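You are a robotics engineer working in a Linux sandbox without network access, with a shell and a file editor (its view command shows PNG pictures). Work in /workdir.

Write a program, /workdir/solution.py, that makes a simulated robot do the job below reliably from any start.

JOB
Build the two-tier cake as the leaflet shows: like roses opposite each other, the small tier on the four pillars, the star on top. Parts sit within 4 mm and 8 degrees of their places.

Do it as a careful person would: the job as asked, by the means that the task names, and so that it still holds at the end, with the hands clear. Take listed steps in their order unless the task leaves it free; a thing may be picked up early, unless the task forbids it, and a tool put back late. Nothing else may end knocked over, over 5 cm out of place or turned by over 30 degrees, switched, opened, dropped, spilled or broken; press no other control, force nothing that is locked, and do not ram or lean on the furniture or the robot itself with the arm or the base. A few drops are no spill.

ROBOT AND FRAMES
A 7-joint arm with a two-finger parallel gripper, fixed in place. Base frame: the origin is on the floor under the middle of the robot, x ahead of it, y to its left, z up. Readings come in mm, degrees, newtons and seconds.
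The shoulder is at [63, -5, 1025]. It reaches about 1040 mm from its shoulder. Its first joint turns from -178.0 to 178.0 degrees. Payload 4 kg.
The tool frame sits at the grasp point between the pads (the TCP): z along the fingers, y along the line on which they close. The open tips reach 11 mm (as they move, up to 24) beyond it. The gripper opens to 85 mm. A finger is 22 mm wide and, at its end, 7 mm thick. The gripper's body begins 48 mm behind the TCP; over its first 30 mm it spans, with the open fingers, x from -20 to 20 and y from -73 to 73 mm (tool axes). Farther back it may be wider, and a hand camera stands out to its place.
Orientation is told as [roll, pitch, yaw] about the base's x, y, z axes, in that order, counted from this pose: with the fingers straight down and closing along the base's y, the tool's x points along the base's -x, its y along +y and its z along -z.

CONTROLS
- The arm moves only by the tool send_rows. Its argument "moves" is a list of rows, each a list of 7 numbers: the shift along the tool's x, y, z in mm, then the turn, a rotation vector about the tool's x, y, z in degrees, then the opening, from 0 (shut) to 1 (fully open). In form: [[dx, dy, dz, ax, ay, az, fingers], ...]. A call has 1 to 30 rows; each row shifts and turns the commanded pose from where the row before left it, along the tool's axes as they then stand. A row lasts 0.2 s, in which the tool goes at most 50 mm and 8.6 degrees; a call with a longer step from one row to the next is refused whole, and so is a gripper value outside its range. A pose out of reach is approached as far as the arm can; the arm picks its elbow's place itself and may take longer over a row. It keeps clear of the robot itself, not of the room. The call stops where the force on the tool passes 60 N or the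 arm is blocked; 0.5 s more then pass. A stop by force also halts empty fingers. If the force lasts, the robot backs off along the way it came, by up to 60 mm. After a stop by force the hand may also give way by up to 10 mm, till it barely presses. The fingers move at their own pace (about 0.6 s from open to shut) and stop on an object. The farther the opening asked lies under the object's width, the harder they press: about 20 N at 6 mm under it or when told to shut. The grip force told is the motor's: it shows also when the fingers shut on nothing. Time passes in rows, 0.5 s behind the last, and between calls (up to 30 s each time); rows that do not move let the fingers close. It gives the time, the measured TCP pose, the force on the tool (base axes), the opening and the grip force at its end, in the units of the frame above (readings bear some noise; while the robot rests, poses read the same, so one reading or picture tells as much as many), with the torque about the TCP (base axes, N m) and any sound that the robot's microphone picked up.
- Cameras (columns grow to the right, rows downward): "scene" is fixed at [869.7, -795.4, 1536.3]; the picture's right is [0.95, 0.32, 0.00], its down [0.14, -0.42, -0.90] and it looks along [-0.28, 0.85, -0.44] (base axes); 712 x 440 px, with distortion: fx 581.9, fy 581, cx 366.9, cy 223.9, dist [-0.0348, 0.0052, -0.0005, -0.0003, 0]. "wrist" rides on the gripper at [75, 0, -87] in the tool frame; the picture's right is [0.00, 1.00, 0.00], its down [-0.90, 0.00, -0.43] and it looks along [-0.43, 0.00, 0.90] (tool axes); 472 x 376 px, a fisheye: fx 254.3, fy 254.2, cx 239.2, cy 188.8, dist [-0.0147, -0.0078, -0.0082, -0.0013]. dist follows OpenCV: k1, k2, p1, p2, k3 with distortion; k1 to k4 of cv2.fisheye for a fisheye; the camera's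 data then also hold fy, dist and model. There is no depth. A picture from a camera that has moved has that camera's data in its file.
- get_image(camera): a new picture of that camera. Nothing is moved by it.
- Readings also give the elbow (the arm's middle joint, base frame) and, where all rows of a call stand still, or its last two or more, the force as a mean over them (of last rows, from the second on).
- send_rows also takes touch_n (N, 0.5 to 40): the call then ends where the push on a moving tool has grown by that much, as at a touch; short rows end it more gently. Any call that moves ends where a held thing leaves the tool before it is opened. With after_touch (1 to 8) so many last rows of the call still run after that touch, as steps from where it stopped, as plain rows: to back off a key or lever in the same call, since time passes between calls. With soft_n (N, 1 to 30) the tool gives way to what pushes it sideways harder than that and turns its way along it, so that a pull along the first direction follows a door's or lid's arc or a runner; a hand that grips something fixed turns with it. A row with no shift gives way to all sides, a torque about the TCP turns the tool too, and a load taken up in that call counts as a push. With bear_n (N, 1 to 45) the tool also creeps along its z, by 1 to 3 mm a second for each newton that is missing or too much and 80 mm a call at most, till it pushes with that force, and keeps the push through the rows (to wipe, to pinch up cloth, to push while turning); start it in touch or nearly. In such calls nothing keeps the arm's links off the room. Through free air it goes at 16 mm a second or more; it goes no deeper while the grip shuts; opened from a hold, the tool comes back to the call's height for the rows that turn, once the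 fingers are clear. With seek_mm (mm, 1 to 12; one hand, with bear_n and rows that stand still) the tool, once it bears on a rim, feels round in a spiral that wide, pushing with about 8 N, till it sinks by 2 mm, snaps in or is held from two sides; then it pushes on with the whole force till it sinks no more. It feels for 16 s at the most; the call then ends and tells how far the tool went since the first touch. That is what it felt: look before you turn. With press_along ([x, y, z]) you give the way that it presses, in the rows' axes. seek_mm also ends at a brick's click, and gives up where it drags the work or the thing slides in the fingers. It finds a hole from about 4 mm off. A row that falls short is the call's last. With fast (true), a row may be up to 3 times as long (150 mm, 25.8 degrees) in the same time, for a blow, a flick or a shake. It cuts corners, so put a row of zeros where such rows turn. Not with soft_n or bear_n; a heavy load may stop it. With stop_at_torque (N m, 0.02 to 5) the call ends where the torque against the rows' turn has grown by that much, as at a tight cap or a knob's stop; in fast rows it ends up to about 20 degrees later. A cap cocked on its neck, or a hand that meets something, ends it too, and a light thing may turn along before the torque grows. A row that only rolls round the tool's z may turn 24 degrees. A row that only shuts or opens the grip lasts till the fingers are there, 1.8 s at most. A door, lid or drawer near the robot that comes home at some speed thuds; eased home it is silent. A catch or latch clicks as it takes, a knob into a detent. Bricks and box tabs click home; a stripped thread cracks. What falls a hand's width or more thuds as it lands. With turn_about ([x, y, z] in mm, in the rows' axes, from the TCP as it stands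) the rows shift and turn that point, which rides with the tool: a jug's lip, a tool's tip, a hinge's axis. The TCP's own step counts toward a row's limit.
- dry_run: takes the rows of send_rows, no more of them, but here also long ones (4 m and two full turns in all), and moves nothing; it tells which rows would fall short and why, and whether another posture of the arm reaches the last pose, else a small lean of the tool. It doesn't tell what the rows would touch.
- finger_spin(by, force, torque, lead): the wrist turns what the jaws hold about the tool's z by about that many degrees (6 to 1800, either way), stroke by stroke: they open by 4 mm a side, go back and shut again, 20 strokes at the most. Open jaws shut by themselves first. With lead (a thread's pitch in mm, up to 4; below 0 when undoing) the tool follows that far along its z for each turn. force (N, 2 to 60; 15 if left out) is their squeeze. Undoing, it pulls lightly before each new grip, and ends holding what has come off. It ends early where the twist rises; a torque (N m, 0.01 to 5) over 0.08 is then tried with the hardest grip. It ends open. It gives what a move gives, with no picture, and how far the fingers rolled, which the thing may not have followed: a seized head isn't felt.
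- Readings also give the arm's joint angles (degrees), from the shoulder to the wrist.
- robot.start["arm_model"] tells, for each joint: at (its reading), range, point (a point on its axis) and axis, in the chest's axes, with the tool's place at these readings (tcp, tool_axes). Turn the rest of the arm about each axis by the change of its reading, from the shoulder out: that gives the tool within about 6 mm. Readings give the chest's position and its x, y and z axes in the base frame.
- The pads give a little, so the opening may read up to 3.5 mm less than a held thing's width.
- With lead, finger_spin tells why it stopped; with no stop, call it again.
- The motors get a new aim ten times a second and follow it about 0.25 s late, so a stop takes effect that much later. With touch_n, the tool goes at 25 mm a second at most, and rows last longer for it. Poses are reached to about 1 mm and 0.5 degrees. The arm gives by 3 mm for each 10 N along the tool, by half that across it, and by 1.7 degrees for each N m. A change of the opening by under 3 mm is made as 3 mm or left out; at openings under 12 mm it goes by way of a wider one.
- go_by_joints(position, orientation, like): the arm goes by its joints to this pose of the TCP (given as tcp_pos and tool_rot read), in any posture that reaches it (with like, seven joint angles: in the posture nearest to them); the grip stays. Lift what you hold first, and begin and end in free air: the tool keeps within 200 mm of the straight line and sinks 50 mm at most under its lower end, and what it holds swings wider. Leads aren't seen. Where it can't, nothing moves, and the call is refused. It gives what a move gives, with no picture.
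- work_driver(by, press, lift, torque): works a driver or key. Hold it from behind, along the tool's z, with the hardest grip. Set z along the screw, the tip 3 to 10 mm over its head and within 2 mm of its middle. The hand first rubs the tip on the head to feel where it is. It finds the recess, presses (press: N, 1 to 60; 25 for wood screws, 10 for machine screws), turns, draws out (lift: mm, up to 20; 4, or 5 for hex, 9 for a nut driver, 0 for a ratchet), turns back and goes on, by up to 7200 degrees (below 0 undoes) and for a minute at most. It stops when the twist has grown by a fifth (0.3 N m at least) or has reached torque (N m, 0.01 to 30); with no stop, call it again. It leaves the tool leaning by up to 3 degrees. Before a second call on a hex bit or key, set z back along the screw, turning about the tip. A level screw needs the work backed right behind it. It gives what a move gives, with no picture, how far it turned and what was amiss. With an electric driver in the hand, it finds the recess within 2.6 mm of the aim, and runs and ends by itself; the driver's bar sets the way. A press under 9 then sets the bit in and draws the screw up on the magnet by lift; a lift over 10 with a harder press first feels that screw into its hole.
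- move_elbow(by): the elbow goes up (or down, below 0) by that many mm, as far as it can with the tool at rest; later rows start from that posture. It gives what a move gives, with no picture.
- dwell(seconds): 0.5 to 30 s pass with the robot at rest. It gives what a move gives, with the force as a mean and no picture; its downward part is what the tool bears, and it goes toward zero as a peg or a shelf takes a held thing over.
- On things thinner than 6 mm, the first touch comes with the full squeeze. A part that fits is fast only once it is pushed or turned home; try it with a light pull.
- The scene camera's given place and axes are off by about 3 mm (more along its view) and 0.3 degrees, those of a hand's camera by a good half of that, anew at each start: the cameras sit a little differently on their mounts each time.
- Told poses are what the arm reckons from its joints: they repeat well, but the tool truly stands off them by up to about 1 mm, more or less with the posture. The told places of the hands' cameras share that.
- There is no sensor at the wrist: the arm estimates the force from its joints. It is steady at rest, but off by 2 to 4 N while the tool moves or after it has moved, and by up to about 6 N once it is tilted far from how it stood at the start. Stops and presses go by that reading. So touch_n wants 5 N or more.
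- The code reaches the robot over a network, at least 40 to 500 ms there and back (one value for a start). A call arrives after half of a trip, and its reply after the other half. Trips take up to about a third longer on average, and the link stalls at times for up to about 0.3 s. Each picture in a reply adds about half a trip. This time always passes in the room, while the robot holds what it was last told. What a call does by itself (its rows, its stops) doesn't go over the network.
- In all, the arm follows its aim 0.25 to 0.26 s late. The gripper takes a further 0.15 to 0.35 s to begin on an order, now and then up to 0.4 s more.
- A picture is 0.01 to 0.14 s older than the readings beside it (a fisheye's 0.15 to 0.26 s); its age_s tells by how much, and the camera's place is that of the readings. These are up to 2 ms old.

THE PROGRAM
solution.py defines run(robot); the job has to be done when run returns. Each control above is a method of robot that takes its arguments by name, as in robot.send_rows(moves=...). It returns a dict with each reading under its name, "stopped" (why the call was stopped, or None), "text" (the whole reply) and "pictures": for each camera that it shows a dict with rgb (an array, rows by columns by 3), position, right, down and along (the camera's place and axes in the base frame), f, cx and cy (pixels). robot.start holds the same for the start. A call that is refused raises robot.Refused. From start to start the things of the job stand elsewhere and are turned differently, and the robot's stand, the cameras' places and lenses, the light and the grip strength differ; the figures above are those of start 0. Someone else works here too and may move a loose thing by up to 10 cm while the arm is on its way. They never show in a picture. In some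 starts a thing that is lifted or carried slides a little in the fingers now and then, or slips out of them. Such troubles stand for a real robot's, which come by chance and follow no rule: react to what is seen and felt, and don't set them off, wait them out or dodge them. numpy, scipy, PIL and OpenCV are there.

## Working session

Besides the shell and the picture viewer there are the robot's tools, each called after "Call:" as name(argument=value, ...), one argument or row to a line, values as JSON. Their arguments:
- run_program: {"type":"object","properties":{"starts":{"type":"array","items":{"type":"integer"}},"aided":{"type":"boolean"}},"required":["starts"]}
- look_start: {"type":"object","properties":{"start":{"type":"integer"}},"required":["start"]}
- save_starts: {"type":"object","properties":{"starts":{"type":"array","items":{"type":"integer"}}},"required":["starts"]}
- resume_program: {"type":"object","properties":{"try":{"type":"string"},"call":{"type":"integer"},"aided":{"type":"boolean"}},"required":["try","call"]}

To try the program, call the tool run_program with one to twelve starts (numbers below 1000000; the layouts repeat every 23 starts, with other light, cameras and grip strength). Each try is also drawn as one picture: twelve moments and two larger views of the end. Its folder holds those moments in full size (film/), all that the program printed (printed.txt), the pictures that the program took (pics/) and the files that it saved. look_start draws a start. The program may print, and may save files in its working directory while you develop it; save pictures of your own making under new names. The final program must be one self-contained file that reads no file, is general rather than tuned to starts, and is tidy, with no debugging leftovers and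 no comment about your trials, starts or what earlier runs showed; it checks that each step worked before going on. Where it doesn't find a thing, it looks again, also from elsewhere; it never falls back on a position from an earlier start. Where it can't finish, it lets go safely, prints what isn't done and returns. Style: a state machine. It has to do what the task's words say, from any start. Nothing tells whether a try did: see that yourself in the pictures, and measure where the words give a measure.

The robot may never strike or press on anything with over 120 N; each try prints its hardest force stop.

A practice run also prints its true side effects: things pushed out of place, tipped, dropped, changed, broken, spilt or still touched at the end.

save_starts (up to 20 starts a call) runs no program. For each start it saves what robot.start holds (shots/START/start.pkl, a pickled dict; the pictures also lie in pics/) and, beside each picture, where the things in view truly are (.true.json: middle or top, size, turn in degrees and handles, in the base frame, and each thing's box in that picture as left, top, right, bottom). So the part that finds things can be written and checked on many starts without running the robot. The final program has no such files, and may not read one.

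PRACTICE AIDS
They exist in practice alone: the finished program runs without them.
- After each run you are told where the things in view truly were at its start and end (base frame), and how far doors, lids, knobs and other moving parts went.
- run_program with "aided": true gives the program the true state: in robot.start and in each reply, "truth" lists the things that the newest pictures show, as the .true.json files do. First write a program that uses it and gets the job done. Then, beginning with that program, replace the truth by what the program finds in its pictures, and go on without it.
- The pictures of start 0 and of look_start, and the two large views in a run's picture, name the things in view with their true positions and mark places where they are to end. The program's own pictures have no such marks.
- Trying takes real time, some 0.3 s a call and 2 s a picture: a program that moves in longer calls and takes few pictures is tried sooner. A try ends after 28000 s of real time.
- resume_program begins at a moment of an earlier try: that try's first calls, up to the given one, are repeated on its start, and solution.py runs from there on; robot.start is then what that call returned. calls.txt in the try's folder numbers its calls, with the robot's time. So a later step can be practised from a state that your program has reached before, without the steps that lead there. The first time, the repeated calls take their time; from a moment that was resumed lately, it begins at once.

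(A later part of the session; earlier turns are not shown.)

```bash
cd /workdir && cat src/g_plan.py
```

```text
# --------------------------------------------------------------------------------------
# The parts and the room
# --------------------------------------------------------------------------------------
class Kind:
    """A sort of part. Round pieces (start, end, radius) along its axis enclose it."""

    def __init__(self, pieces, shape=None, sockets=()):
        self.pieces, self.shape, self.sockets, self.tip = pieces, shape, sockets, pieces[-1][1]
        self.rolls = np.arange(0.0, 360.0, 180.0 if shape is STAR_SHAPE else 5.0)
        self.spheres = np.pad(np.concatenate([
            ring(radius, 12 if radius < 30 else 36) + along * Z for start, end, radius in pieces
            for along in np.linspace(start, end, 2 + int((end - start) / 15))]), ((0, 0), (0, 1)))

    def solids(self, pose):
        if self is STAR:
            return [Cylinder(pose.p, pose.R[:, 1], STAR_RADIUS + 2, -6, 6),
                    Cylinder(pose.p, pose.axis, 6, 0, STAR_TIP)]
        return [Cylinder(pose.p, pose.axis, radius, start, end)
                for start, end, radius in self.pieces]


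ROSE = Kind([(ROSE_TOP, ROSE_BASE, ROSE_RADIUS), (ROSE_BASE, ROSE_TIP, 2.5)], None,
            RACK_ROSE_SOCKETS)
PILLAR = Kind([(PILLAR_TOP, PILLAR_CAP, 4.0), (PILLAR_CAP, PILLAR_BASE, PILLAR_RADIUS),
               (PILLAR_BASE, PILLAR_TIP, 5.5)], PILLAR_SHAPE, RACK_PILLAR_SOCKETS)
STAR = Kind([(-STAR_RADIUS, STAR_RADIUS, STAR_RADIUS), (STAR_RADIUS, STAR_TIP, 2.5)], STAR_SHAPE,
            [(0.0, 0.0)])
TIER = Kind([(0.0, PLATE_THICKNESS, PLATE_RADIUS), (PLATE_THICKNESS, TIER_HEIGHT, TIER_RADIUS + 3)])
SEATED = {ROSE: ROSE_TIP - ROSE_BASE, PILLAR: PILLAR_TIP - PILLAR_BASE, STAR: 47.0}   # tips' depths


class Load(namedtuple("Load", "kind hold width opening cost")):
    """A part in the hand: its pose in the tool frame, its width between the pads, and the
    opening with which the fingers come and go."""

    def squared(self):
        """The load once the pads have turned a rose that they met a little askew."""
        axis = self.hold.axis
        rotation = tilting(axis, axis * [1, 0, 1]) if abs(axis[1]) < sin(50) else np.eye(3)
        return self._replace(hold=Pose(self.hold.p, rotation @ self.hold.R))


def loads(kind, width, slants, depths, offsets=(0,), along=0.0, skew=0.0, spare=SPARE_OPENING):
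    """Ways to hold a part by the point that far along its axis, skew to the pads by that angle.

    Slants (from the fingers to the axis) and depths (beyond the TCP) come with their costs."""
    return [Load(kind, Pose(np.array([offset, 0.0, depth]), turn(Z, skew) @ turn(Y, slant))
                 .times(Pose(-along * Z, np.eye(3))), width, width + spare,
                 slants[slant] + depths[depth] + abs(offset) / 10)
            for slant, depth, offset in itertools.product(slants, depths, offsets)]


# For inserting, a part is held so that the wrist camera sees its tip. Any hold will do for
# laying it down somewhere better: by the head's sides, by the stem, or by the head's ends.
ANY_SLANT = {side * slant: abs(slant - 90) / 60 for side in (-1, 1) for slant in range(30, 166, 15)}
STEEP_SLANT = {side * slant: abs(slant - 90) / 30 for side in (-1, 1) for slant in (72, 90, 108)}
TO_INSERT = {
    ROSE: loads(ROSE, 26.0, {20: 0.0, 28: 0.1, 12: 0.3, 36: 0.7}, {15: 0.0, 19: 0.5}, (0, -3)),
    PILLAR: loads(PILLAR, 22.0, {0: 0.0, 12: 0.5}, {0: 0.0, 8: 0.5}),
    STAR: loads(STAR, STAR_THICKNESS, {0: 0.0, 12: 0.7, 24: 1.5, 36: 2.5},
                {16: 0.0, 6: 0.6, -4: 1.4}),
}
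TO_LAY = {
    ROSE: loads(ROSE, 26.0, ANY_SLANT, {16: 0.0, 20: 0.6, 23: 1.5})
    + loads(ROSE, 5.0, ANY_SLANT, {16: 1.5, 19: 1.8, 22: 2.5}, (0, -6, 6), 28.0, spare=7.5)
    + loads(ROSE, 5.0, ANY_SLANT, {18: 3.0, 21: 3.5}, (0, -7, 7), 33.0, spare=7.5)
    + [load for skew in (-25, 25)
       for load in loads(ROSE, 5.0, STEEP_SLANT, {18: 3.5, 21: 4.0}, (0,), 28.0, skew, 17.0)]
    + [load for side in (-1, 1) for skew, width, depth, cost in (
        (25, 27, 19, 2.1), (45, 27, 19, 2.6), (90, 20, 28, 6.0))
       for load in loads(ROSE, width, STEEP_SLANT, {depth: cost}, (0, -5, 5), skew=side * skew)],
}


# The small tier bears little squeeze, so its plate is only wedged: it lies on the lower
# fingertip and levers against the upper pad. While the fingers close in, the lower one tips the
# plate about the stand's far edge. Stages: opening, plate's tilt, hand's pitch.
WEDGE_STAGES = [(66.0, -2.0, 0.0), (50.0, 3.0, 0.0), (36.0, 4.0, 2.0), (24.0, 5.5, 4.0),
                (13.0, 6.5, 7.0), (13.0, 10.0, 3.0)]
WEDGE_REACH, WEDGE_GAP, WEDGE_TILT, RELEASE = 53.0, 7.5, 13.0, (24.0, -1.2)
TIER_LIFT, TIER_HOVER = 25.0, 22.0
LEAST_SQUEEZE, MOST_SQUEEZE, MOST_DROOP = 7.5, 14.0, 20.0

# Joint angles by way of which the folded arm passes the mast and reaches out behind it.
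ROUND_THE_MAST = [[60, -20, 0, 95, 0, 100, 90], [60, -50, 0, 95, 0, 110, 90],
                  [165, -50, 0, 95, 0, 110, 90], [168, -15, 0, 95, 0, 95, 90],
                  [168, 25, 20, 100, 40, 70, 20], [165, 45, 45, 110, 60, 75, -50]]


class Wedge(namedtuple("Wedge", "angle offset side")):
    """A hold on the plate from that angle in the tier's frame, that far off the tier's middle."""

    @property
    def overhang(self):
        """How far the fingertip's nearest point passes the tier's middle."""
        return self.offset - np.clip(self.offset, -FINGER_WIDTH / 2, FINGER_WIDTH / 2)

    def way(self, tier):
        """From the point that bears the plate to the tier's middle."""
        return -tier.R @ heading(self.angle - np.degrees(np.arcsin(self.overhang / WEDGE_REACH)))

    def tipped(self, tier, tilt):
        """The level tier, raised on the hand's side about the far edge of its stand."""
        way = self.way(tier)
        return tier.turned(np.cross(Z, way), tilt, tier.p + STAND_RADIUS * way)

    def tool(self, tier, opening, tilt, pitch=0.0):
        """The tool pose whose lower fingertip bears the tipped plate."""
        tipped, pitched = self.tipped(tier, tilt), turn(np.cross(Z, self.way(tier)), pitch)
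        forward, up = -pitched @ tier.R @ heading(np.float64(self.angle)), pitched @ Z
        left = np.cross(up, forward)
        tip = tipped.p - WEDGE_REACH * self.way(tipped) + (self.offset - self.overhang) * left
        return Pose(tip - finger_tip(opening) * forward + opening / 2 * up,
                    axes(forward, self.side * left))

    def load(self):
        """The tier as it is likely to hang in this hold."""
        tier, droop = Pose(np.zeros(3), np.eye(3)), np.interp(abs(self.offset), [12, 45], [13, 9])
        hold = self.tool(tier, WEDGE_GAP, droop).inverse().times(self.tipped(tier, droop))
        return Load(TIER, hold, WEDGE_GAP, RELEASE[0], 0.0)


# A way to carry the small tier to its seat, its pose on the pillars. The arm takes its posture at
# the gate (joint angles); the ways lead from there to the plate, on with it, and back from it.
Carry = namedtuple("Carry", "kinematics wedge seat gate way_in way_over way_out")


def perched(seat, axis):
    """The tier tilted to that axis, with its lowest hole on its pillar's peg."""
    holes, rotation = flat(PILLAR_HOLES) + PLATE_THICKNESS / 2 * Z, tilting(Z, axis) @ seat.R
    low = holes[(holes @ rotation[2]).argmin()]
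    return Pose(seat.apply(low) - rotation @ low + PILLAR_RADIUS * length(axis[:2]) * Z, rotation)


def perching_tool(seat, hold, tool):
    """The tool pose, turned from the given one only about z, that perches the held tier."""
    tier = tool.times(hold)
    yaw = seat.yaw - bearing(tilting(tier.axis, Z) @ tier.R[:, 0])
    return perched(seat, turn(Z, yaw) @ tier.axis).times(hold.inverse())


# The tool pose to begin with, the tool's stroke from there, and the rose's shift by it.
Push = namedtuple("Push", "tool stroke shift")


def lift(grasp, load):
    """The way up with the load: out of its socket, or else back the way the fingers came."""
    standing = grasp.times(load.hold).axis[2] < -0.8
    if standing or grasp.axis[2] > -0.7:
        return (HOVER + max(SOCKET_DEPTH, standing * SEATED[load.kind])) * Z
    return -APPROACH * grasp.axis


def around(part, hold, rolls):
    """The tool poses that hold the part in that way, rolled about the part's axis."""
    return [Pose(part.p, part.R @ roll).times(hold.inverse()) for roll in turn(Z, rolls)]


def upright(kind, tip, across=X):
    """The pose of a part that stands with its tip there."""
    return Pose(tip + kind.tip * Z, axes(-Z, across))


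def in_sockets(kind, bench):
    """The poses in which parts of that kind stand in the rack."""
    return [upright(kind, bench.apply([x, y, RACK_HEIGHT - SOCKET_DEPTH]), bench.R[:, 0])
            for x, y in kind.sockets]


def sits_well(part, seat):
    distance, angle = part.gap(seat)
    return distance < 3.8 and angle < 6


def fixtures(bench):
    """The furniture and the fixed things that stand by the rack."""
    left, right, front, back = RACK_OUTLINE
    far = 2000.0
    return {
        "counter": [Box(bench, (COUNTER_END, far), (COUNTER_FRONT, far), (-far, 0))],
        "rack": [Box(bench, (left, right), (front, back), (0, RACK_HEIGHT))],
        "side table": [Box(bench, (-far, COUNTER_END + 15), (-270, far), (-far, -20))],
        "shelf": [Box(bench, (COUNTER_END - 100, far), (425, far), (0, 315))],
        "fountain kit": [Box(bench, (161, 212), (-79, 77), (0, 10)),
                         Cylinder(bench.apply([184, -48, 0]), Z, 14, 0, 152),
                         Cylinder(bench.apply([184, 42, 0]), Z, 27, 0, 156),
                         Cylinder(bench.apply([332, 12, 0]), Z, 95, 0, 45),
                         Box(bench, (440, far), (COUNTER_FRONT, far), (0, 200)),
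                         Box(bench, (280, far), (205, far), (0, 290))],
    }


def cake_solids(cake):
    return [Cylinder(cake.p, Z, CAKE_RADIUS + 2, -CAKE_HEIGHT, 1),
            Cylinder(cake.p, Z, BOARD_RADIUS, -CAKE_HEIGHT, 14 - CAKE_HEIGHT)]


def leaflet_solids(face):
    half = LEAFLET_WIDTH / 2 + 6
    return [Box(face, (-half, half), (0, LEAFLET_LENGTH + 6), (-120, 4))]


# --------------------------------------------------------------------------------------
# Planning
# --------------------------------------------------------------------------------------
def evolve(costs, start, spread, rounds=12):
    """A random search from start for the parameters with the least cost."""
    random, best = np.random.default_rng(0), start[None]
    for index in range(rounds):
        trials = np.concatenate([best, best.mean(0) + 0.85 ** index
                                 * random.normal(scale=spread, size=(24,) + start.shape)])
        best = trials[np.argsort(costs(trials))[:4]]
    return best[0]


def wanted_gaps(places, ends):
    """How clear of things a way should stay, given the gaps at its two ends."""
    return np.minimum(18, np.minimum(ends[0] - 2 + 0.2 * length(places - places[0]),
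                                     ends[1] - 2 + 0.2 * length(places - places[-1])))


class Planner:
    """Chooses poses and ways that are in reach and clear of things: {name: solids}."""

    def __init__(self, arm):
        self.arm, self.kinematics, self.things = arm, arm.kinematics, {}

    def gaps(self, poses, opening, load=None, ignored=()):
        """For each tool pose, how far the hand and its load stay from everything."""
        spheres = hand_spheres(opening)
        if load is not None:
            held = load.kind.spheres.copy()
            held[:, :3] = load.hold.apply(held[:, :3])
            spheres = np.vstack([spheres, held])
        solids = [solid for name, solids in self.things.items() if name not in ignored
                  for solid in solids]
        return clearance(solids, *stacked(poses), spheres)

    def room(self, points, ignored):
        """How far each point is from the nearest thing."""
        return np.min([solid.distance(points) for name, solids in self.things.items()
                       if name not in ignored for solid in solids], axis=0)

    def in_sight(self, eye, points, name):
        """Which points of the thing of that name no other thing hides from the eye."""
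        rays = points[:, None] + (eye - points)[:, None] * np.linspace(0.05, 1, 40)[:, None]
        return self.room(rays, [name]).min(1) > 1

    def costs(self, options, opening, least, ample, load=None, ignored=()):
        """The cost of each option, a list of tool poses: inf if too tight or out of reach.

        The fingertips may brush the counter."""
        count = len(options[0])
        poses = [pose for option in options for pose in option]
        result = self.kinematics.strain(poses).reshape(-1, count).max(1)
        tightness = np.zeros(len(options))
        loose = [name for name in self.things if name not in ("counter", "rack", *ignored)]
        for (names, enough, limit), stage in itertools.product(
                ((["counter"], least + 3, least - 2.5), (["rack"], least + 3, least - 0.5),
                 (loose, ample, least)), range(count)):
            alive = np.flatnonzero(np.isfinite(result))
            if len(alive):
                gaps = self.gaps([options[i][stage] for i in alive], opening, load,
                                 [name for name in self.things if name not in names])
                tightness[alive] = np.maximum(tightness[alive], (enough - gaps) / (enough - least))
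                result[alive[gaps < limit]] = np.inf
        return result + 3 * np.minimum(tightness, 1 + tightness / 8) ** 2

    def detours(self, poses):
        """The cost of the wrist's turn from where it is to each pose."""
        joints = self.kinematics.solve(*stacked([self.arm.aim] + poses))[0]
        return np.abs(joints[1:] - joints[0])[:, 4:].max(1) / 180

    def viewpoint(self, eye, target, load=None):
        """A tool pose from which the camera, at or near eye, shows the target well; or None."""
        rows = {-0.25: 0.0, -0.05: 0.1, -0.45: 0.3}
        choices = list(itertools.product(rows, np.arange(0.0, 360.0, 20.0)))
        for rise, pull in ((0, 0), (30, 0), (0, 50), (60, 0), (0, 100), (110, 0), (40, 150)):
            place = eye + rise * Z - pull * self.kinematics.outward(eye)
            poses = [Pose(place, axes(target - place, heading(roll)) @ axes([0, row, 1], X).T)
                     .times(self.arm.camera.inverse()) for row, roll in choices]
            costs = self.costs([[pose] for pose in poses], self.arm.opening, 20, 35, load)
            costs += self.detours(poses) + [rows[row] for row, _ in choices]
            if costs.min() < 4:
                return poses[costs.argmin()]
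        return None

    def ways(self, start, goal):
        """Curves from start to goal, the most direct first."""
        joints = self.kinematics.solve(*stacked([start, goal]))[0]
        distance = length(goal.p - start.p)
        inward = -self.kinematics.outward((start.p + goal.p) / 2)
        for rise, pull, (early, late) in itertools.product(
                (0, 50, 110, 180, 270), (0, 110, -110), ((0, 1), (0.25, 0.75), (0.5, 1), (0, 0.5))):
< truncated lines 295-354 >
..., best = np.random.default_rng(0), [(np.inf, np.array([bend] * 3, float))]
        for index in range(14):
            middle = np.mean([bends for _, bends in best], axis=0)
            trials = middle + 0.85 ** index * random.normal(0, spread, (24,) + middle.shape)
            best = sorted(best + [(rated(bends, 24)[0], bends) for bends in (middle, *trials)],
                          key=lambda entry: entry[0])[:4]
            path = rated(best[0][1], 80)[1] if index > 3 else None
            if path is not None:
                return path
        return None

    def home(self, towards=None):
        """An easy pose high over the counter's front."""
        outward = self.kinematics.outward(self.arm.aim.p if towards is None else towards)
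        return Pose(self.kinematics.shoulder + 430 * outward + 190 * Z,
                    axes(-Z * cos(15) + outward * sin(15), outward))

    def travel(self, goal, load=None):
        if not self.try_travel(goal, load):
            raise Trouble("no clear way to the next pose")

    def try_travel(self, goal, load=None):
        """Moves through free air to the goal, if need be by way of another posture.

        False if there is no way."""
        arm = self.arm
        path = self.route(arm.aim, goal, load)
        if path is None or not arm.reaches(path):
            self.reset_posture(load)
            path = self.route(arm.aim, goal, load)
            if path is None or not arm.reaches(path):
                return False
        if not arm.glide(path):
            raise Trouble(f"the arm did not arrive ({arm.stopped})")
        return True

    def reset_posture(self, load):
        arm, home = self.arm, self.home()
        path = self.route(arm.aim, home, load)
        if path is None or not arm.reaches(path):
            path = self.route(arm.aim, Pose(home.p, arm.aim.R), load)
        if path is None or not (arm.glide(path) or arm.pose.p[2] > home.p[2] - 40):
            raise Trouble("no clear way up")
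        arm.jump(home, self.kinematics.solve(*stacked([home]))[0][0])

    def pick_options(self, name, parts, load, rolls):
        """The tool poses that take the part, at any of its poses, in that way; and their costs."""
        grasps = [grasp for part in parts for grasp in around(part, load.hold, rolls)]
        options = [[grasp.shifted(share * way)
                    for way in (-APPROACH * grasp.axis, lift(grasp, load))
                    for share in (0.4, 1.0)] + [grasp] for grasp in grasps]
        return grasps, load.cost + self.costs(options, load.opening, 2, 12, ignored=[name])

    def insert_options(self, load, hole, depth, across):
        """The tool poses that hold the load with its tip in the hole's mouth, and their costs."""
        tools = around(upright(load.kind, hole, across), load.hold, load.kind.rolls)
        options = [[tool.shifted(-depth * Z), tool.shifted(-depth * Z - 30 * tool.axis),
                    tool.shifted(HOVER * Z), tool.shifted(1.7 * HOVER * Z)] for tool in tools]
        return tools, self.costs(options, load.opening, 4, 14)

    def resting_places(self, name, kind, bench):
        """(cost, pose) wherever the part could lie free, the best to take it from first."""
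        others = [solid for key, solids in self.things.items() for solid in solids
                  if key not in (name, "counter", "rack")]
        height = kind.pieces[0][2] + 1.5
        spots = [(x, -52, RACK_HEIGHT + height) for x in range(-100, 101, 25)]
        spots += [(x, y, height) for x in range(-110, 111, 55) for y in (90, 130, 170)]
        parts = [Pose(bench.apply(spot), axes(heading(bench.yaw + angle), Z))
                 for spot in spots for angle in np.arange(0.0, 360.0, 22.5)]
        free = np.minimum(clearance(others, *stacked(parts), kind.spheres), 12 + 9 * clearance(
            self.things["rack"], *stacked(parts), kind.spheres))
        parts = [part for part, gap in zip(parts, free) if gap > 14]
        again = np.min([self.pick_options(name, parts, load, np.array([0.0, 180.0]))[1]
                        .reshape(-1, 2).min(1) for load in TO_INSERT[kind]], axis=0)
        costs = np.minimum(again, 6.0) + (np.maximum(45 - free[free > 14], 0) / 20) ** 2
        return [(costs[i], parts[i]) for i in np.argsort(costs)]

    def lay_options(self, name, load, places):
        """The tool poses that lay the load at one of these resting places, and their costs."""
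        tools, costs = self.pick_options(name, [part for _, part in places],
                                         load._replace(cost=0.0), np.array([0.0, 180.0]))
        return tools, costs + np.repeat([cost for cost, _ in places], 2)

    def plan_pick(self, name, part, choices, onward):
        """The cheapest (cost, tool pose, load), counting the cost onward(load); inf if none."""
        best = (np.inf, None, None)
        for load in sorted(choices, key=lambda load: load.cost):
            if load.cost >= best[0]:
                break
            rolls = load.kind.rolls
            rolls = rolls[stacked(around(part, load.hold, rolls))[1][:, 2, 2] < -0.1]
            if not len(rolls):
                continue
            grasps, costs = self.pick_options(name, [part], load, rolls)
            costs += self.detours(grasps) / 3
            if costs.min() < best[0]:
                total = costs.min() + onward(load.squared())
                best = min(best, (total, grasps[costs.argmin()], load), key=lambda plan: plan[0])
        return best

    def openness(self, heads, name):
        """How much room the hand would have over a rose's head at each place, from 0 to 3."""
        rooms = self.room(heads[..., None, :] + np.outer([0, 50, 100], Z), [name, "counter"])
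        return np.minimum(rooms / [40, 70, 90], 1).sum(-1)

    def shifts(self, name, rose):
        """The level shifts that would bring a lying rose into the open, the best first."""
        counter = self.things["counter"][0]
        ways = heading(counter.frame.yaw + np.arange(0.0, 360.0, 15.0))
        shifts = np.concatenate([far * ways for far in np.arange(25.0, 120.0, 5.0)])
        track = rose.p + np.linspace(0, 1, 12)[:, None, None] * shifts
        room = self.room(track, [name, "counter"])
        gains = self.openness(track[-1], name) - self.openness(rose.p, name)
        inland = (counter.half - np.abs(counter.frame.local(track[-1])))[:, :2].min(1)
        rolling = np.abs(np.cross(unit(shifts), rose.axis)[:, 2])
        usable = ((room.min(0) > np.minimum(room[0], ROSE_RADIUS) - 1.5) & (gains > 0.3)
                  & (inland > 22 + 25 * rolling))
        return shifts[usable][np.argsort((length(shifts) / 40 - gains)[usable])]

    def pushes(self, name, rose, shift, trials):
        """For each trial: the tool pose behind the rose, its stroke, its cost and its spare room.

        A trial holds the fingertips' place behind, beside and over the rose's foot, and the
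        hand's two tilts and its roll."""
        way, foot = unit(shift), rose.p - self.things["counter"][0].distance(rose.p) * Z
        tips = foot + np.clip(trials[:, :3], (20, -7, 4), (65, 7, 14)) @ [-way, np.cross(Z, way), Z]
        rotations = (turn(flat(trials[:, 3:5]), length(trials[:, 3:5])) @ turn(Z, trials[:, 5])
                     @ FINGERS_DOWN)
        places = tips - finger_tip(0) * rotations[..., 2]
        free = clearance(self.things[name], places, rotations, hand_spheres(0))
        strokes = shift + np.outer(free, way)
        stages = [(places - back * rotations[..., 2], ()) for back in (0, 20, APPROACH)]
        stages += [(places + share * strokes, [name]) for share in (0.25, 0.5, 0.75, 1.0)]
        spare = np.array([self.gaps(list(map(Pose, stage, rotations)), 0, ignored=ignored) - 1.5
                          for stage, ignored in stages]
                         + [self.kinematics.margins(stage, rotations) for stage, _ in stages[::2]])
        costs = (np.logaddexp(0, 2 - spare) ** 2).sum(0)
        return list(map(Pose, places, rotations)), strokes, costs, spare.min(0)

    def plan_push(self, name, rose):
        """The Push by which the shut fingers bring a rose into the open, or None."""
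        random, tried = np.random.default_rng(0), []
        for shift in self.shifts(name, rose):
            if all(angle_between(shift, other) > 20 for other in tried):
                tried.append(shift)
                pushes = functools.partial(self.pushes, name, rose, shift)
                trials = random.uniform((25, -7, 6, -50, -50, 0), (60, 7, 14, 50, 50, 360),
                                        (300, 6))
                found = [evolve(lambda trials: pushes(trials)[2], start, [10, 4, 3, 15, 15, 25])
                         for start in trials[np.argsort(pushes(trials)[2])[:2]]]
                for tool, stroke, _, spare in zip(*pushes(np.array(found))):
                    if spare > 0:
                        return Push(tool, stroke, shift)
        return None

    def level_route(self, kinematics, start, goal, opening, load=None):
        """A roomy way for a hand that turns only about z on it, or None."""
        whole = Rotation.from_matrix(start.R.T @ goal.R).as_rotvec()

        def curve(t, bends):
            return (start.p + t * (goal.p - start.p) + bends[:, :3],
                    turn(Z, bends[:, 3]) @ start.R @ Rotation.from_rotvec(t * whole).as_matrix())

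        return self.bent_way(kinematics, curve, [0, 0, 70, 0], [60, 60, 60, 12], opening, load)

    def tolls(self, kinematics, poses, opening):
        """What the tightness of each level pose near the plate costs: inf if it can't be taken."""
        margins = kinematics.margins(*stacked(poses))
        tolls = np.where(margins > 0.5, 7 * np.exp(-np.maximum(margins, 0) / 3), np.inf)
        for ignored, weight in ((["small tier"], 0.0), (["small tier", "counter", "stand"], 4.0)):
            alive = np.flatnonzero(np.isfinite(tolls))
            if len(alive):
                gaps = self.gaps([poses[i] for i in alive], opening, ignored=ignored)
                tolls[alive] += weight * np.exp(-np.maximum(gaps, 0) / 3)
                tolls[alive[gaps <= 1.5]] = np.inf
        return tolls

    def beside_plate(self, kinematics, tool, opening, tier, way):
        """The pose from which the fingers slide level, about along way, to the tool pose."""
        column, best = Cylinder(tier.p, Z, PLATE_RADIUS, -15, 40), (np.inf, None)
        for angle in (0, -25, 25, -50, 50, -70, 70):
            path = [tool.shifted(-far * turn(Z, angle) @ way) for far in np.arange(5.0, 80.0, 5.0)]
            out = clearance([column], *stacked(path), hand_spheres(opening)) > 5
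            path = path[:out.argmax() + 1]
            toll = self.tolls(kinematics, path + [path[-1].shifted(30 * Z)], opening).max()
            if out.any() and toll + abs(angle) / 100 < best[0]:
                best = toll + abs(angle) / 100, path[-1]
        return best[1]

    def gate(self, kinematics, tool):
        """The joint angles for a pose high above the tool's, where there is room to spare."""
        poses = [Pose(np.array([tool.p[0] + x, tool.p[1] + y, COUNTER_HEIGHT + z]), tool.R)
                 for x, y, z in itertools.product((0, -70, 70, 140), (0, -70, 70), (310, 370))]
        joints, costs = kinematics.solve(*stacked(poses))
        costs += length(stacked(poses)[0] - tool.p) / 200
        costs += 9 * (self.gaps(poses, FULL_OPENING) < 50)
        return joints[costs.argmin()]

    def with_tier(self, tier):
        """A planner for the room with the small tier standing there, or in the hand (None)."""
        other = Planner(self.arm)
        other.things = {**self.things, "small tier": TIER.solids(tier) if tier else []}
        return other

    def way_over(self, kinematics, start, seat, load):
        """The way of the held tier to over its seat, or None."""
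        hover = perching_tool(seat, load.hold, start).shifted(TIER_HOVER * Z)
        if np.isinf(self.tolls(kinematics, [start, hover], load.width).max()):
            return None
        return self.with_tier(None).level_route(kinematics, start, hover, load.width, load)

    def carry(self, kinematics, wedge, tier, seat):
        """The carry with that wedge, or None if one of its ways is not found."""
        wide = WEDGE_STAGES[0][0]
        entry, end = wedge.tool(tier, *WEDGE_STAGES[0]), wedge.tool(seat, *RELEASE)
        before = self.beside_plate(kinematics, entry, wide, tier, wedge.way(tier))
        after = self.beside_plate(kinematics, end, RELEASE[0], seat, end.axis)
        held = [wedge.tool(tier, *stage) for stage in WEDGE_STAGES[4:] + [(WEDGE_GAP, WEDGE_TILT)]]
        if before is None or after is None or np.isinf(self.tolls(kinematics, held, 13.0).max()):
            return None
        gate = self.gate(kinematics, before)
        top = Pose(*kinematics.tools(gate))
        over = self.way_over(kinematics, held[-1].shifted(TIER_LIFT * Z), seat, wedge.load())
        way_in = over and self.with_tier(tier).level_route(kinematics, top, before, wide)
        way_out = way_in and self.with_tier(seat).level_route(kinematics, after, top, RELEASE[0])
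        return way_out and Carry(kinematics, wedge, seat, gate, way_in, over, [after] + way_out)

    def carries(self, postures, tier, seat):
        """Yields ways to carry the small tier to its seat, the best first and no two much alike."""
        wedges = [Wedge(angle, offset * sign, side) for angle in np.arange(0.0, 360.0, 3.0)
                  for offset in (3, 11, 19, 27, 36, 45, 53) for sign in (-1, 1) for side in (-1, 1)]
        entries = [wedge.tool(tier, *WEDGE_STAGES[0]) for wedge in wedges]
        seats = [nearest_quarter(seat, tier.yaw + angle) for angle in (0, -90, 90)]
        drafts = []
        for kinematics, goal in itertools.product(postures, seats):
            tolls = self.tolls(kinematics, entries, WEDGE_STAGES[0][0])
            usable = [wedge for wedge, toll in zip(wedges, tolls) if np.isfinite(toll)]
            if usable:
                ends = [wedge.tool(goal, *RELEASE) for wedge in usable]
                costs = (tolls[np.isfinite(tolls)] + self.tolls(kinematics, ends, RELEASE[0])
                         + 0.5 * kinematics.behind + abs(wrap(goal.yaw - tier.yaw)) / 120)
                drafts += [(cost + (wedge.offset / 30) ** 2, kinematics, wedge, goal)
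                           for cost, wedge in zip(costs, usable) if np.isfinite(cost)]
        tried = []
        for _, kinematics, wedge, goal in sorted(drafts, key=lambda draft: draft[0]):
            mark = np.array([wedge.angle / 5, wedge.offset / 12, wedge.side, kinematics.behind * 2,
                             goal.yaw])
            if all(np.abs(mark - other).max() > 1 for other in tried):
                tried.append(mark)
                carry = self.carry(kinematics, wedge, tier, goal)
                if carry is not None:
                    yield carry
```

```bash
cd /workdir && cat src/h_job.py src/z_run.py
```

```text
# --------------------------------------------------------------------------------------
# The job
# --------------------------------------------------------------------------------------
State = enum.Enum("State", "SURVEY CHOOSE FIND PICK PUSH LAY INSERT CHECK REACH_TIER LIFT_TIER "
                           "SET_TIER CHECK_TIER NUDGE_TIER RECOVER FINISH DONE")
Step = namedtuple("Step", "name kind colour hole")
Part = namedtuple("Part", "kind colour pose")
Pick = namedtuple("Pick", "cost tool load places")   # places to lay the part, if it is to be laid

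# The leaflet's steps. Holes count as in CAKE_HOLES; the star's plane holds the yellow roses.
STEPS = [Step("back pink rose", ROSE, "pink", 1), Step("left yellow rose", ROSE, "yellow", 2),
         Step("right yellow rose", ROSE, "yellow", 0), Step("front pink rose", ROSE, "pink", 3),
         Step("back left pillar", PILLAR, None, 5), Step("back right pillar", PILLAR, None, 4),
         Step("front left pillar", PILLAR, None, 6), Step("front right pillar", PILLAR, None, 7),
         Step("small tier", TIER, None, None), Step("star", STAR, None, None)]
# Views of the large tier: distance, the hand's tilt, the way it tilts, and its twist.
CAKE_VIEWS = [(220, 15, 0, 0), (240, 15, 0, 80), (240, 15, 0, -80), (230, 42, 0, 0),
              (250, 35, -60, -50), (250, 35, 60, 50)]
GUIDED = {ROSE: 20.0, PILLAR: 48.0, STAR: 28.0}      # how deep a tip goes while it is held
ENTERED = 10.0                                       # from this depth on it is surely in its hole
HOLE_SIZE = {ROSE: ROSE_HOLE, PILLAR: PILLAR_HOLE, STAR: STAR_HOLE}
CLEAR_OUTLINE, FAINT_OUTLINE = 0.3, 0.22
AWKWARD = 9.0                                        # a grip that costs more is a last resort
MOST_TROUBLES, MOST_LAYINGS, MOST_NUDGES = 10, 7, 6  # for one step
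MOST_ATTEMPTS = 3                                    # to insert a rose with one hold


class Job:
    def __init__(self, robot):
        self.arm = Arm(robot)
        self.planner = Planner(self.arm)
        self.things = self.planner.things
        self.cake = self.bench = self.tier = None
        self.parts = {}                     # the loose parts by name
        self.names = (f"part {number}" for number in itertools.count())
        self.done = []
        self.hops = []                      # the postures passed on the way round the mast
        self.step = self.target = self.load = self.places = self.lost_at = None
        self.misses = []                    # the openings of the step's grips that have failed
        self.planned_push = self.carry = None
        self.troubles = self.attempts = self.layings = self.nudges = 0

    def run(self):
        state = State.SURVEY
        while state is not State.DONE:
            try:
                state = getattr(self, state.name.lower())()
            except (Trouble, ValueError, self.arm.robot.Refused) as trouble:
                print(f"{self.step.name if self.step else 'survey'}: {trouble}")
                self.troubles += 1
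                state = State.FINISH if self.troubles > MOST_TROUBLES + 2 else State.RECOVER

    # ---- looking ------------------------------------------------------------------------
    def look_from(self, eye, target):
        """A view of the target from about there, as a list that is empty if there is none."""
        pose = self.planner.viewpoint(eye, target, self.load)
        if pose is None or not self.planner.try_travel(pose, self.load):
            return []
        return [self.arm.look()]

    def look_round(self, target, height, radius, count=3):
        """Views of the target from a circle above it; from new sides after each trouble."""
        first = bearing(self.arm.kinematics.outward(target)) + 60 + 50 * self.troubles
        eyes = target + height * Z + radius * heading(first + np.arange(count) * 360 / count)
        return [view for eye in eyes for view in self.look_from(eye, target)]

    def look_over(self, spots):
        """Views from high above these spots of the bench."""
        return [view for spot in self.bench.apply(flat(spots))
                for view in self.look_from(spot + 300 * Z, spot)]

    # ---- what is where ------------------------------------------------------------------
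    def on_counter(self, point, slack=0.0):
        x, y, z = self.bench.local(point)
        return (COUNTER_END < x < 440 and COUNTER_FRONT - slack < y < 330
                and abs(z - 62) < 60 + slack)

    def beside_cake(self, point):
        return self.on_counter(point) and self.cake.local(point)[0] < -BOARD_RADIUS - 20

    def at_rest(self, head, slack):
        """Whether a rose with its head about there would lie on something."""
        gap = min(solid.distance(head) for name in ("counter", "rack", "cake", "fountain kit")
                  for solid in self.things[name])
        return self.on_counter(head, slack) and abs(gap - ROSE_RADIUS) < 8 + slack

    def rose_shows(self, name, view):
        """Whether the rose's colour fills its head's place, as far as nothing hides that."""
        _, colour, pose = self.parts[name]
        points = facing(view, pose.p).apply(np.concatenate([ring(3, 16), ring(7, 16)]))
        points = points[view.sees(points) & self.planner.in_sight(view.eye, points, name)]
        return len(points) < 12 or np.percentile(view.sample(tint(view, colour), points), 35) > 3

    def hole(self, step):
        """The mouth of the hole that the step's part goes into."""
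        if step.kind is STAR:
            return self.tier.p + TIER_HEIGHT * Z
        return self.cake.apply(CAKE_HOLES[step.hole])

    def seat(self, step):
        """The pose in which the step's part is to end."""
        if step.kind is TIER:
            return self.cake.shifted((PILLAR_BASE - PILLAR_CAP) * Z)
        return upright(step.kind, self.hole(step) - SEATED[step.kind] * Z, self.cake.R[:, 0])

    def note(self, part):
        """Enters a loose part, in place of an earlier entry for it."""
        for name, known in list(self.parts.items()):
            if known.kind is part.kind and length(known.pose.p - part.pose.p) < 20:
                self.forget(name)
        name = next(self.names)
        self.parts[name], self.things[name] = part, part.kind.solids(part.pose)
        return name

    def forget(self, name):
        self.parts.pop(name, None)
        self.things.pop(name, None)

    def note_cake(self, cake):
        self.cake, self.things["cake"] = cake, cake_solids(cake)
        for step in self.done:
            if step.hole is not None:
                self.things[step.name] = step.kind.solids(self.seat(step))

    def note_tier(self, tier):
        self.tier, self.things["small tier"] = tier, TIER.solids(tier)

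    def note_roses(self, views):
        """Enters the loose roses that the views show, and returns their names."""
        for name, (kind, _, pose) in list(self.parts.items()):
            steep = [view for view in views if angle_between(view.eye - pose.p, Z) < 40
                     and view.sees(pose.p + ring(ROSE_RADIUS, 8)).all()]
            if kind is ROSE and len(steep) > 1 \
                    and not any(self.rose_shows(name, view) for view in steep):
                self.forget(name)
        seated = [self.seat(step).p for step in self.done if step.kind is ROSE]
        names, floors = [], self.bench.p[2] + np.array([0.0, RACK_HEIGHT, CAKE_HEIGHT])
        for colour in ("pink", "yellow"):
            for head in find_heads(views, colour, self.at_rest):
                if any(length(head - place) < 12 for place in seated):
                    continue
                pose = lying_rose(views, colour, head, floors)
                for standing in in_sockets(ROSE, self.bench):
                    if length(head - standing.p) < 7:
                        pose = standing.shifted((head - standing.p) * [1, 1, 0])
                if pose is not None:
                    names.append(self.note(Part(ROSE, colour, pose)))
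        return names

    def candidates(self):
        """The known parts that fit the step: the one that was handled last, then the nearest."""
        names = [name for name, part in self.parts.items()
                 if (part.kind, part.colour) == (self.step.kind, self.step.colour)]
        return sorted(names, key=lambda name: (name != self.target,
                                               length(self.parts[name].pose.p - self.cake.p)))

    # ---- survey -------------------------------------------------------------------------
    def survey(self):
        """Finds the large tier, calibrates the camera on it and maps the bench."""
        self.things.clear()
        self.parts.clear()
        self.things["mast"] = [Cylinder(np.r_[MAST, 0], Z, MAST_RADIUS, 0, 2000)]
        self.things["counter"] = [Cylinder(np.zeros(3), Z, 3000, 0, COUNTER_HEIGHT + 160)]
        views, cake = self.survey_cake()
        counter = cake.p[2] - CAKE_HEIGHT
        bench = find_rack(views, counter, cake)
        for angle in (-35, -55, 35, 55):
            if bench is None:
                spot = cake.turned(Z, angle, self.arm.kinematics.shoulder).p
                views += self.look_from(spot + 280 * Z, spot)
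                bench = find_rack(views, counter, cake)
        if bench is None:
            raise Trouble("the rack is not in sight")
        self.bench = bench
        self.note_cake(nearest_quarter(cake, bench.yaw))
        leaflet = find_leaflet(views, bench, cake)
        if leaflet is None:
            raise Trouble("the leaflet is not in sight")
        self.things.update(fixtures(bench), leaflet=leaflet_solids(leaflet))

        near = [view for x, y in ((-90, -70), (100, -70), (100, 130), (-90, 130))
                for view in self.look_from(bench.apply([x, y, 310]), bench.apply([x, 0.8 * y, 0]))]
        self.bench = bench = refine_rack(views + near, bench) or bench
        self.things.update(fixtures(bench))
        for kind in (PILLAR, STAR):
            for pose in in_sockets(kind, bench):
                self.note(Part(kind, None, pose))
        self.note_roses(near)
        self.locate_tier(views)
        self.troubles = 0
        return State.CHOOSE

    def survey_cake(self):
        """Views of the large tier from many sides, and its pose."""
        arm, planner, views = self.arm, self.planner, []
        home = planner.home().turned(Z, 15.0 * self.troubles, arm.kinematics.shoulder)
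        for angle in (0, 35, -35, 70, -70, 105, -105):
            if planner.try_travel(home.turned(Z, angle, arm.kinematics.shoulder)):
                views.append(arm.look())
                cake = find_cake(views[-1], COUNTER_HEIGHT + CAKE_HEIGHT)
                if cake is not None:
                    break
        else:
            raise Trouble("the large tier is not in sight")
        outward = arm.kinematics.outward(cake.p)
        for distance, tilt, swing, twist in CAKE_VIEWS:
            way = turn(Z, swing + 10 * self.troubles) @ outward
            rotation = axes(-Z * cos(tilt) + way * sin(tilt), way) @ turn(Z, twist)
            sight = unit(rotation @ arm.camera.R @ [0, -0.2, 1])
            pose = Pose(cake.p - distance * sight - rotation @ arm.camera.p, rotation)
            possible = np.isfinite(planner.costs([[pose]], arm.opening, 5, 6)[0])
            if possible and planner.try_travel(pose):
                views.append(arm.look())
        cake, misfit = calibrate(views, cake)
        if misfit > 1.5:
            raise Trouble("the pictures of the large tier disagree")
        return views, cake

    def locate_tier(self, views):
        """Enters the small tier on its stand, from these views or else from new ones."""
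        base, left = self.bench.p[2] + STAND_HEIGHT, self.bench.local(self.cake.p)[0] - 230
        tier = find_tier(views, base, self.bench.yaw, self.beside_cake)
        for spot in itertools.product((left, left - 90), (0, 110)):
            if tier is None:
                views = views + self.look_over([spot])
                tier = find_tier(views, base, self.bench.yaw, self.beside_cake)
        if tier is None:
            raise Trouble("the small tier is not in sight")
        self.note_tier(tier)
        self.things["stand"] = [Cylinder(tier.p, Z, STAND_RADIUS + 4, -STAND_HEIGHT, 0)]

    def choose(self):
        """Takes up the leaflet's next step."""
        step = next((step for step in STEPS if step not in self.done), None)
        if step != self.step:
            self.step, self.troubles, self.layings, self.misses = step, 0, 0, []
        if step is None or self.troubles > MOST_TROUBLES or self.layings > MOST_LAYINGS:
            return State.FINISH
        return State.REACH_TIER if step.kind is TIER else State.FIND

    # ---- roses, pillars and star --------------------------------------------------------
    def find(self):
        """Settles on a part for the present step and, if it lies loose, measures its pose."""
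        self.arm.grip(FULL_OPENING)
        if self.lost_at is not None:
            place, self.lost_at = np.r_[self.lost_at[:2], self.bench.p[2]], None
            self.note_roses(self.look_round(place, 300, 90, 4))
        if not self.candidates():
            shift = 35 * (self.troubles % 3)
            self.note_roses(self.look_over(np.array(SEARCH_SPOTS) - shift * (self.troubles > 0)))
        if not self.candidates():
            raise Trouble("no such part is in sight")
        self.target = self.candidates()[0]
        if self.step.kind is ROSE:
            place = self.parts[self.target].pose.p
            views = self.look_round(place, 230, 80)
            self.forget(self.target)
            seen = [name for name in self.note_roses(views) if name in self.candidates()]
            if not seen:
                self.lost_at = place
                raise Trouble("the part is not where it was")
            self.target = min(seen, key=lambda name: length(self.parts[name].pose.p - place))
            if length(self.parts[self.target].pose.p - place) > 40:
                raise Trouble("the part is not where it was")
        return State.PICK

    def plan_pick(self, pose):
        """The Pick for the target in that pose: to insert it, or else to lay it down."""
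        planner, name, kind = self.planner, self.target, self.step.kind
        plan = Pick(*planner.plan_pick(name, pose, TO_INSERT[kind],
                                       lambda load: self.insert_options(load)[1].min()), None)
        if kind in TO_LAY and plan.cost > 3.5 + 1.5 * self.layings:
            places = planner.resting_places(name, kind, self.bench)
            choices = [load._replace(cost=load.cost + 2.5 * self.misses.count(load.opening))
                       for load in TO_LAY[kind]]
            other = Pick(*planner.plan_pick(name, pose, choices, lambda load: planner.lay_options(
                name, load, places[:12] + places[12::8])[1].min()), places)
            plan = min(plan, other, key=lambda plan: plan.cost)
        return plan

    def plan_push(self, cost):
< truncated lines 282-449 >
...ke(self):
        """Looks whether the large tier still stands where it stood."""
        for view in self.look_round(self.cake.p, 330, 60, 2):
            cake = find_cake(view, self.cake.p[2], self.cake.yaw)
            if cake is not None and length(cake.p - self.cake.p) > 3:
                self.note_cake(cake)

    def seated_part(self, views, seat):
        """The pose of the step's part, standing in its hole at or over its seat; or None."""
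        kind = self.step.kind
        if kind is ROSE:
            return standing_rose(views, self.step.colour, seat)
        doubt = (1, 1, 6, 1.5, 1.5, 6 if kind is STAR else 0.1)
        part, score = fit_outline(views, kind.shape, seat, doubt, floor=self.hole(self.step)[2])
        note('score', round(score, 2))
        return part if score > (CLEAR_OUTLINE if len(views) == 1 else FAINT_OUTLINE) else None

    def check(self):
        """Makes sure that the step's part sits in its place; if it sits badly, takes it again."""
        step, seat = self.step, self.seat(self.step)
        self.things[step.name] = step.kind.solids(seat)
        views = [self.arm.look()]
        self.draw_back()
        part = self.seated_part(views, seat)
        note('seated', part and part.p - seat.p)
        if part is None or not sits_well(part, seat):
            views += self.look_round(seat.p, 130, 100)
            part = self.seated_part(views, seat)
            note('seated again', part and part.p - seat.p)
        if part is not None and sits_well(part, seat):
            self.done.append(step)
            return State.CHOOSE
        del self.things[step.name]
        if part is None:
            self.lost_at = seat.p
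            raise Trouble("the part is not in its hole")
        self.target, self.layings = self.note(Part(step.kind, step.colour, part)), self.layings + 1
        return State.FINISH if self.layings > MOST_LAYINGS else State.PICK

    # ---- the small tier -----------------------------------------------------------------
    def take_posture(self, joints):
        """Goes to these joint angles, high in free air: by the joints, or else by rows."""
        arm, kinematics = self.arm, self.carry.kinematics
        if arm.hop(joints):
            return True
        goal = Pose(*kinematics.tools(joints))
        path = self.planner.level_route(kinematics, arm.aim, goal, arm.opening)
        return path is not None and arm.reaches(path) and arm.glide(path, step=25.0, swing=4.0)

    def enter_gate(self, carry):
        """Takes the posture in which the hand lies level for that carry; False if it can't."""
        self.planner.reset_posture(None)
        self.carry = carry
        for joints in ROUND_THE_MAST * carry.kinematics.behind:
            if not self.take_posture(joints):
                return False
            self.hops.append(joints)
        return self.take_posture(carry.gate)

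    def leave_gate(self):
        """Goes back from a level pose, clear of the plate, to the usual posture."""
        arm, planner, carry = self.arm, self.planner, self.carry
        top = Pose(*carry.kinematics.tools(carry.gate))
        if arm.aim.p[2] < top.p[2] - 60 and arm.aim.gap(top)[1] < 120:
            path = planner.level_route(carry.kinematics, arm.aim, top, arm.opening)
            arm.glide(path or line(arm.aim, arm.aim.shifted(150 * Z)), step=25.0, swing=4.0)
        while self.hops:
            self.take_posture(self.hops.pop())
        home = planner.home(self.cake.p)
        arm.jump(home, arm.kinematics.solve(*stacked([home]))[0][0])
        self.carry = None

    def reach_tier(self):
        """Measures the small tier and brings the level hand beside its plate."""
        arm = self.arm
        arm.grip(FULL_OPENING)
        self.locate_tier(self.look_round(self.tier.p + 25 * Z, 210, 40))
        postures = [Kinematics(arm.robot.start, 90.0, 0.0, behind) for behind in (False, True)]
        arm.grip(WEDGE_STAGES[0][0])
        carries = self.planner.carries(postures, self.tier, self.seat(self.step))
        for carry in itertools.islice(carries, 6):
            note(carry.wedge, carry.kinematics.behind, round(carry.seat.yaw))
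            onward = [carry.wedge.tool(self.tier, *stage) for stage in WEDGE_STAGES[::2]]
            onward += carry.way_over[::4]
            onward += [carry.wedge.tool(carry.seat, *RELEASE), carry.way_out[0]]
            if (self.enter_gate(carry) and arm.reaches(carry.way_in)
                    and arm.glide(carry.way_in, step=25.0, swing=4.0) and arm.reaches(onward)):
                return State.LIFT_TIER
            self.leave_gate()
        raise Trouble("the plate can not be reached")

    def wedge_stages(self, stages):
        for stage in stages:
            if stage[0] != self.arm.asked:
                self.arm.grip(stage[0])
            self.arm.straight(self.carry.wedge.tool(self.tier, *stage), step=1.5, swing=1.0)

    def wedge_plate(self):
        """Closes the fingers on the tipped plate, at more tilt if they press too little or much."""
        arm = self.arm
        self.wedge_stages(WEDGE_STAGES[1:])
        for tilt in WEDGE_TILT + np.array([0.0, 1.5, 3.0]):
            self.wedge_stages([(WEDGE_STAGES[-1][0], tilt)])
            arm.grip(WEDGE_GAP)
            note('closed', tilt, arm.opening, arm.squeeze)
            if not arm.stopped and LEAST_SQUEEZE < arm.squeeze < MOST_SQUEEZE:
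                self.wedge_stages([(WEDGE_GAP, tilt)])
                note('settled', arm.opening, arm.squeeze)
                if not arm.stopped and LEAST_SQUEEZE < arm.squeeze < MOST_SQUEEZE - 1:
                    return
        squeeze = arm.squeeze
        arm.grip(WEDGE_STAGES[-1][0])
        raise Trouble(f"the fingers press the plate with {squeeze} N")

    def lift_tier(self):
        """Wedges the plate between the fingers and lifts the tier off its stand."""
        arm, carry = self.arm, self.carry
        seen, score = fit_outline([arm.look()], TIER_SHAPE, self.tier, (3, 3, 1.5, 0.3, 0.3, 0.1))
        note('side', seen.p - self.tier.p, round(score, 2))
        if (score < max(0.46 - 0.05 * self.troubles, CLEAR_OUTLINE)
                or length(seen.p - self.tier.p) > 6):
            raise Trouble("the small tier has moved")
        self.tier = Pose(seen.p, self.tier.R)
        entry = carry.wedge.tool(self.tier, *WEDGE_STAGES[0])
        entry = entry.shifted(-1.5 * carry.wedge.way(self.tier))
        if not arm.feel(line(arm.aim, entry, 4.0), 8):
            raise Trouble("the fingers met something")
        self.load = carry.wedge.load()
        self.wedge_plate()
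        arm.straight(arm.aim.shifted(TIER_LIFT * Z), step=4.0)
        if arm.squeeze > MOST_SQUEEZE:
            raise Trouble(f"the fingers press the plate with {arm.squeeze} N")
        expected = self.droop()
        self.measure_hold(arm.look())
        if self.droop() > MOST_DROOP + self.troubles:
            raise Trouble("the small tier hangs too steeply")
        if self.droop() > expected + 3:
            way = self.planner.way_over(carry.kinematics, arm.aim, carry.seat, self.load)
            if way is not None and arm.reaches(way):
                self.carry = carry._replace(way_over=way)
            elif self.droop() > expected + 7:
                raise Trouble("there is no way for the small tier as it hangs")
        return State.SET_TIER

    def droop(self):
        return angle_between(self.arm.aim.times(self.load.hold).axis, Z)

    def measure_hold(self, view):
        """Measures how the tier hangs, counted from the commanded pose."""
        tier, score = fit_outline([view], TIER_SHAPE, self.arm.aim.times(self.load.hold),
                                  (3, 3, 1.5, 4, 4, 0.1), view.tool)
        note('hold', tier.apply(26 * Z), round(angle_between(tier.axis, Z), 1), round(score, 2), self.arm.squeeze, self.arm.opening)
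        if score < CLEAR_OUTLINE:
            raise Trouble("the small tier does not hang in the fingers as it should")
        self.load = self.load._replace(hold=self.arm.aim.inverse().times(tier))

    def set_tier(self):
        """Lowers the plate's far hole over its peg, then tips the plate down onto the others."""
        arm, carry = self.arm, self.carry
        if not arm.glide(carry.way_over, step=12.0, swing=2.0):
            raise Trouble("the arm did not arrive over the pillars")
        for _ in range(2):
            view = arm.look()
            self.measure_hold(view)
            cake, score = fit_outline([view], PILLARS_SHAPE, self.cake, (2, 2, 1.5, 0.1, 0.1, 0.1))
            note('pillars', cake.p - self.cake.p, round(score, 2))
            if score < FAINT_OUTLINE - 0.03 * self.troubles:
                raise Trouble("the pillars do not show under the small tier")
            seat = carry.seat.shifted((cake.p - self.cake.p) * (score > FAINT_OUTLINE))
            tool = perching_tool(seat, self.load.hold, arm.aim)
            arm.straight(tool.shifted(17.0 * Z), step=3.0, swing=1.0)
        self.set_down(seat)
        way_out = carry.way_out[0].p - carry.wedge.tool(carry.seat, *RELEASE).p
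        arm.straight(arm.aim.shifted(way_out), step=5.0)
        self.leave_gate()
        return State.CHECK_TIER

    def set_down(self, seat):
        """Perches the plate's far side, then lowers its near side on the opened lower finger."""
        arm = self.arm
        tool = perching_tool(seat, self.load.hold, arm.aim)
        arm.straight(tool.shifted(3.5 * Z), step=1.5, swing=1.0)
        tier, lower = tool.times(self.load.hold), -np.sign(tool.R[2, 1]) * Y
        borne = tier.local(tool.apply(finger_tip(WEDGE_GAP) * Z + self.load.width / 2 * lower))
        for opening, share in ((15.0, 0.35), (RELEASE[0], 0.0)):
            arm.grip(opening)
            place = perched(seat, unit(Z + share * (tier.axis - Z))).apply(borne * [1, 1, 0])
            fingertip = finger_tip(opening) * Z + opening / 2 * lower
            arm.straight(Pose(place - tool.R @ fingertip, tool.R), step=1.5)
        self.load = None
        self.note_tier(seat)
        arm.straight(arm.aim.shifted(-2.5 * Z))

    def check_tier(self):
        """Makes sure that the plate lies on the pillars' caps."""
        seat = nearest_quarter(self.seat(self.step), self.tier.yaw)
        self.arm.grip(FULL_OPENING)
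        views = self.look_round(seat.p + TIER_HEIGHT * Z, 170, 70)
        tier, score = fit_outline(views, TIER_SHAPE, seat.shifted(4 * Z), (4, 4, 5, 4, 4, 0.1))
        note('seat', tier.p - seat.p, round(angle_between(tier.axis, Z), 1), round(score, 2))
        if score < FAINT_OUTLINE:
            raise Trouble("the small tier does not show on the pillars")
        self.note_tier(tier)
        if (length(tier.p - seat.p) > 3.5 or tier.p[2] > seat.p[2] + 2.2
                or angle_between(tier.axis, Z) > 2.2):
            return State.NUDGE_TIER if self.nudges < MOST_NUDGES else State.FINISH
        self.done.append(self.step)
        return State.CHOOSE

    def nudge_tier(self):
        """Pushes the plate's rim back where it stands out, so that its holes find the pegs."""
        arm, seat = self.arm, self.seat(self.step)
        self.nudges += 1
        way = unit((self.tier.p - seat.p) * [1, 1, 0])
        rim = seat.p + (PLATE_RADIUS + FINGER_WIDTH / 2 - min(0.6 * self.nudges, 2.0)) * way
        options = [[Pose(rim + (finger_tip(0) - 5) * Z + offset, axes(-Z, side * way))
                    for offset in (18 * way + 70 * Z, 18 * way, 0 * way)] for side in (1, -1)]
        costs = self.planner.costs(options, 0, 3, 10, ignored=["small tier"])
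        if np.isinf(costs.min()):
            raise Trouble("the plate's rim can not be reached")
        above, beside, end = options[costs.argmin()]
        arm.grip(0)
        self.planner.travel(above)
        if arm.feel(line(above, beside, 5.0), 8):
            arm.feel(line(beside, end, 1.0), 6)
        arm.follow(line(arm.aim, beside, 5.0) + line(beside, above, 10.0))
        return State.CHECK_TIER

    def put_tier_back(self):
        """Returns the tier to its stand, if it is held, and draws the fingers away from it."""
        arm, carry = self.arm, self.carry
        if self.load is not None:
            here = int(np.argmin([length(pose.p - arm.aim.p) for pose in carry.way_over]))
            if here > 2:
                arm.glide(carry.way_over[here::-1], step=12.0, swing=2.0)
            self.wedge_stages([(arm.asked, 9.0)] + WEDGE_STAGES[-2::-1])
            self.load = None
        if length(arm.aim.p - carry.way_in[-1].p) < 100:
            arm.straight(carry.way_in[-1], step=5.0)
        self.leave_gate()

    # ---- when a step has not worked -----------------------------------------------------
    def recover(self):
        """Brings the hand back into free air and tells where to begin again."""
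        arm = self.arm
        arm.rest()
        if self.step is None:
            return State.SURVEY if self.troubles < 4 else State.FINISH
        if self.carry is not None:
            self.put_tier_back()
        elif self.step.kind is TIER:
            if self.tier.p[2] > self.cake.p[2] and self.troubles <= MOST_TROUBLES:
                return State.CHECK_TIER
        elif self.load is not None and arm.opening > self.load.width / 2:
            tip = arm.aim.times(self.load.hold).apply(self.load.kind.tip * Z) - self.hole(self.step)
            if length(tip[:2]) < 50 and tip[2] < HOVER:
                arm.straight(arm.aim.shifted((1.5 * HOVER - tip[2]) * Z), step=8.0)
            if self.places is None and (self.attempts < MOST_ATTEMPTS
                                        or self.load.kind not in TO_LAY):
                return State.INSERT if self.troubles <= MOST_TROUBLES else State.FINISH
            self.places = self.planner.resting_places(self.target, self.load.kind, self.bench)
            return State.LAY
        else:
            if self.load is not None:
                self.lost_at, self.load = arm.aim.apply(self.load.hold.p), None
            if self.planner.gaps([arm.aim], arm.opening)[0] < 20:
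                arm.grip(max(arm.asked, arm.opening + SPARE_OPENING))
                self.draw_back()
        return State.CHOOSE

    def finish(self):
        """Lets go of what is held, lifts the hand clear and tells what is not done."""
        arm = self.arm
        try:
            if self.carry is not None:
                self.put_tier_back()
            if self.load is not None:
                arm.straight(arm.aim.shifted((self.bench.p[2] - arm.aim.p[2]) * Z), touch_n=6)
                self.let_go()
                self.draw_back()
            self.planner.try_travel(self.planner.home())
        except (Trouble, arm.robot.Refused) as trouble:
            print(f"clearing the hand: {trouble}")
        missing = [step.name for step in STEPS if step not in self.done]
        print("Not done: " + ", ".join(missing) if missing else "The cake is built.")
        return State.DONE


def run(robot):
    Job(robot).run()
```

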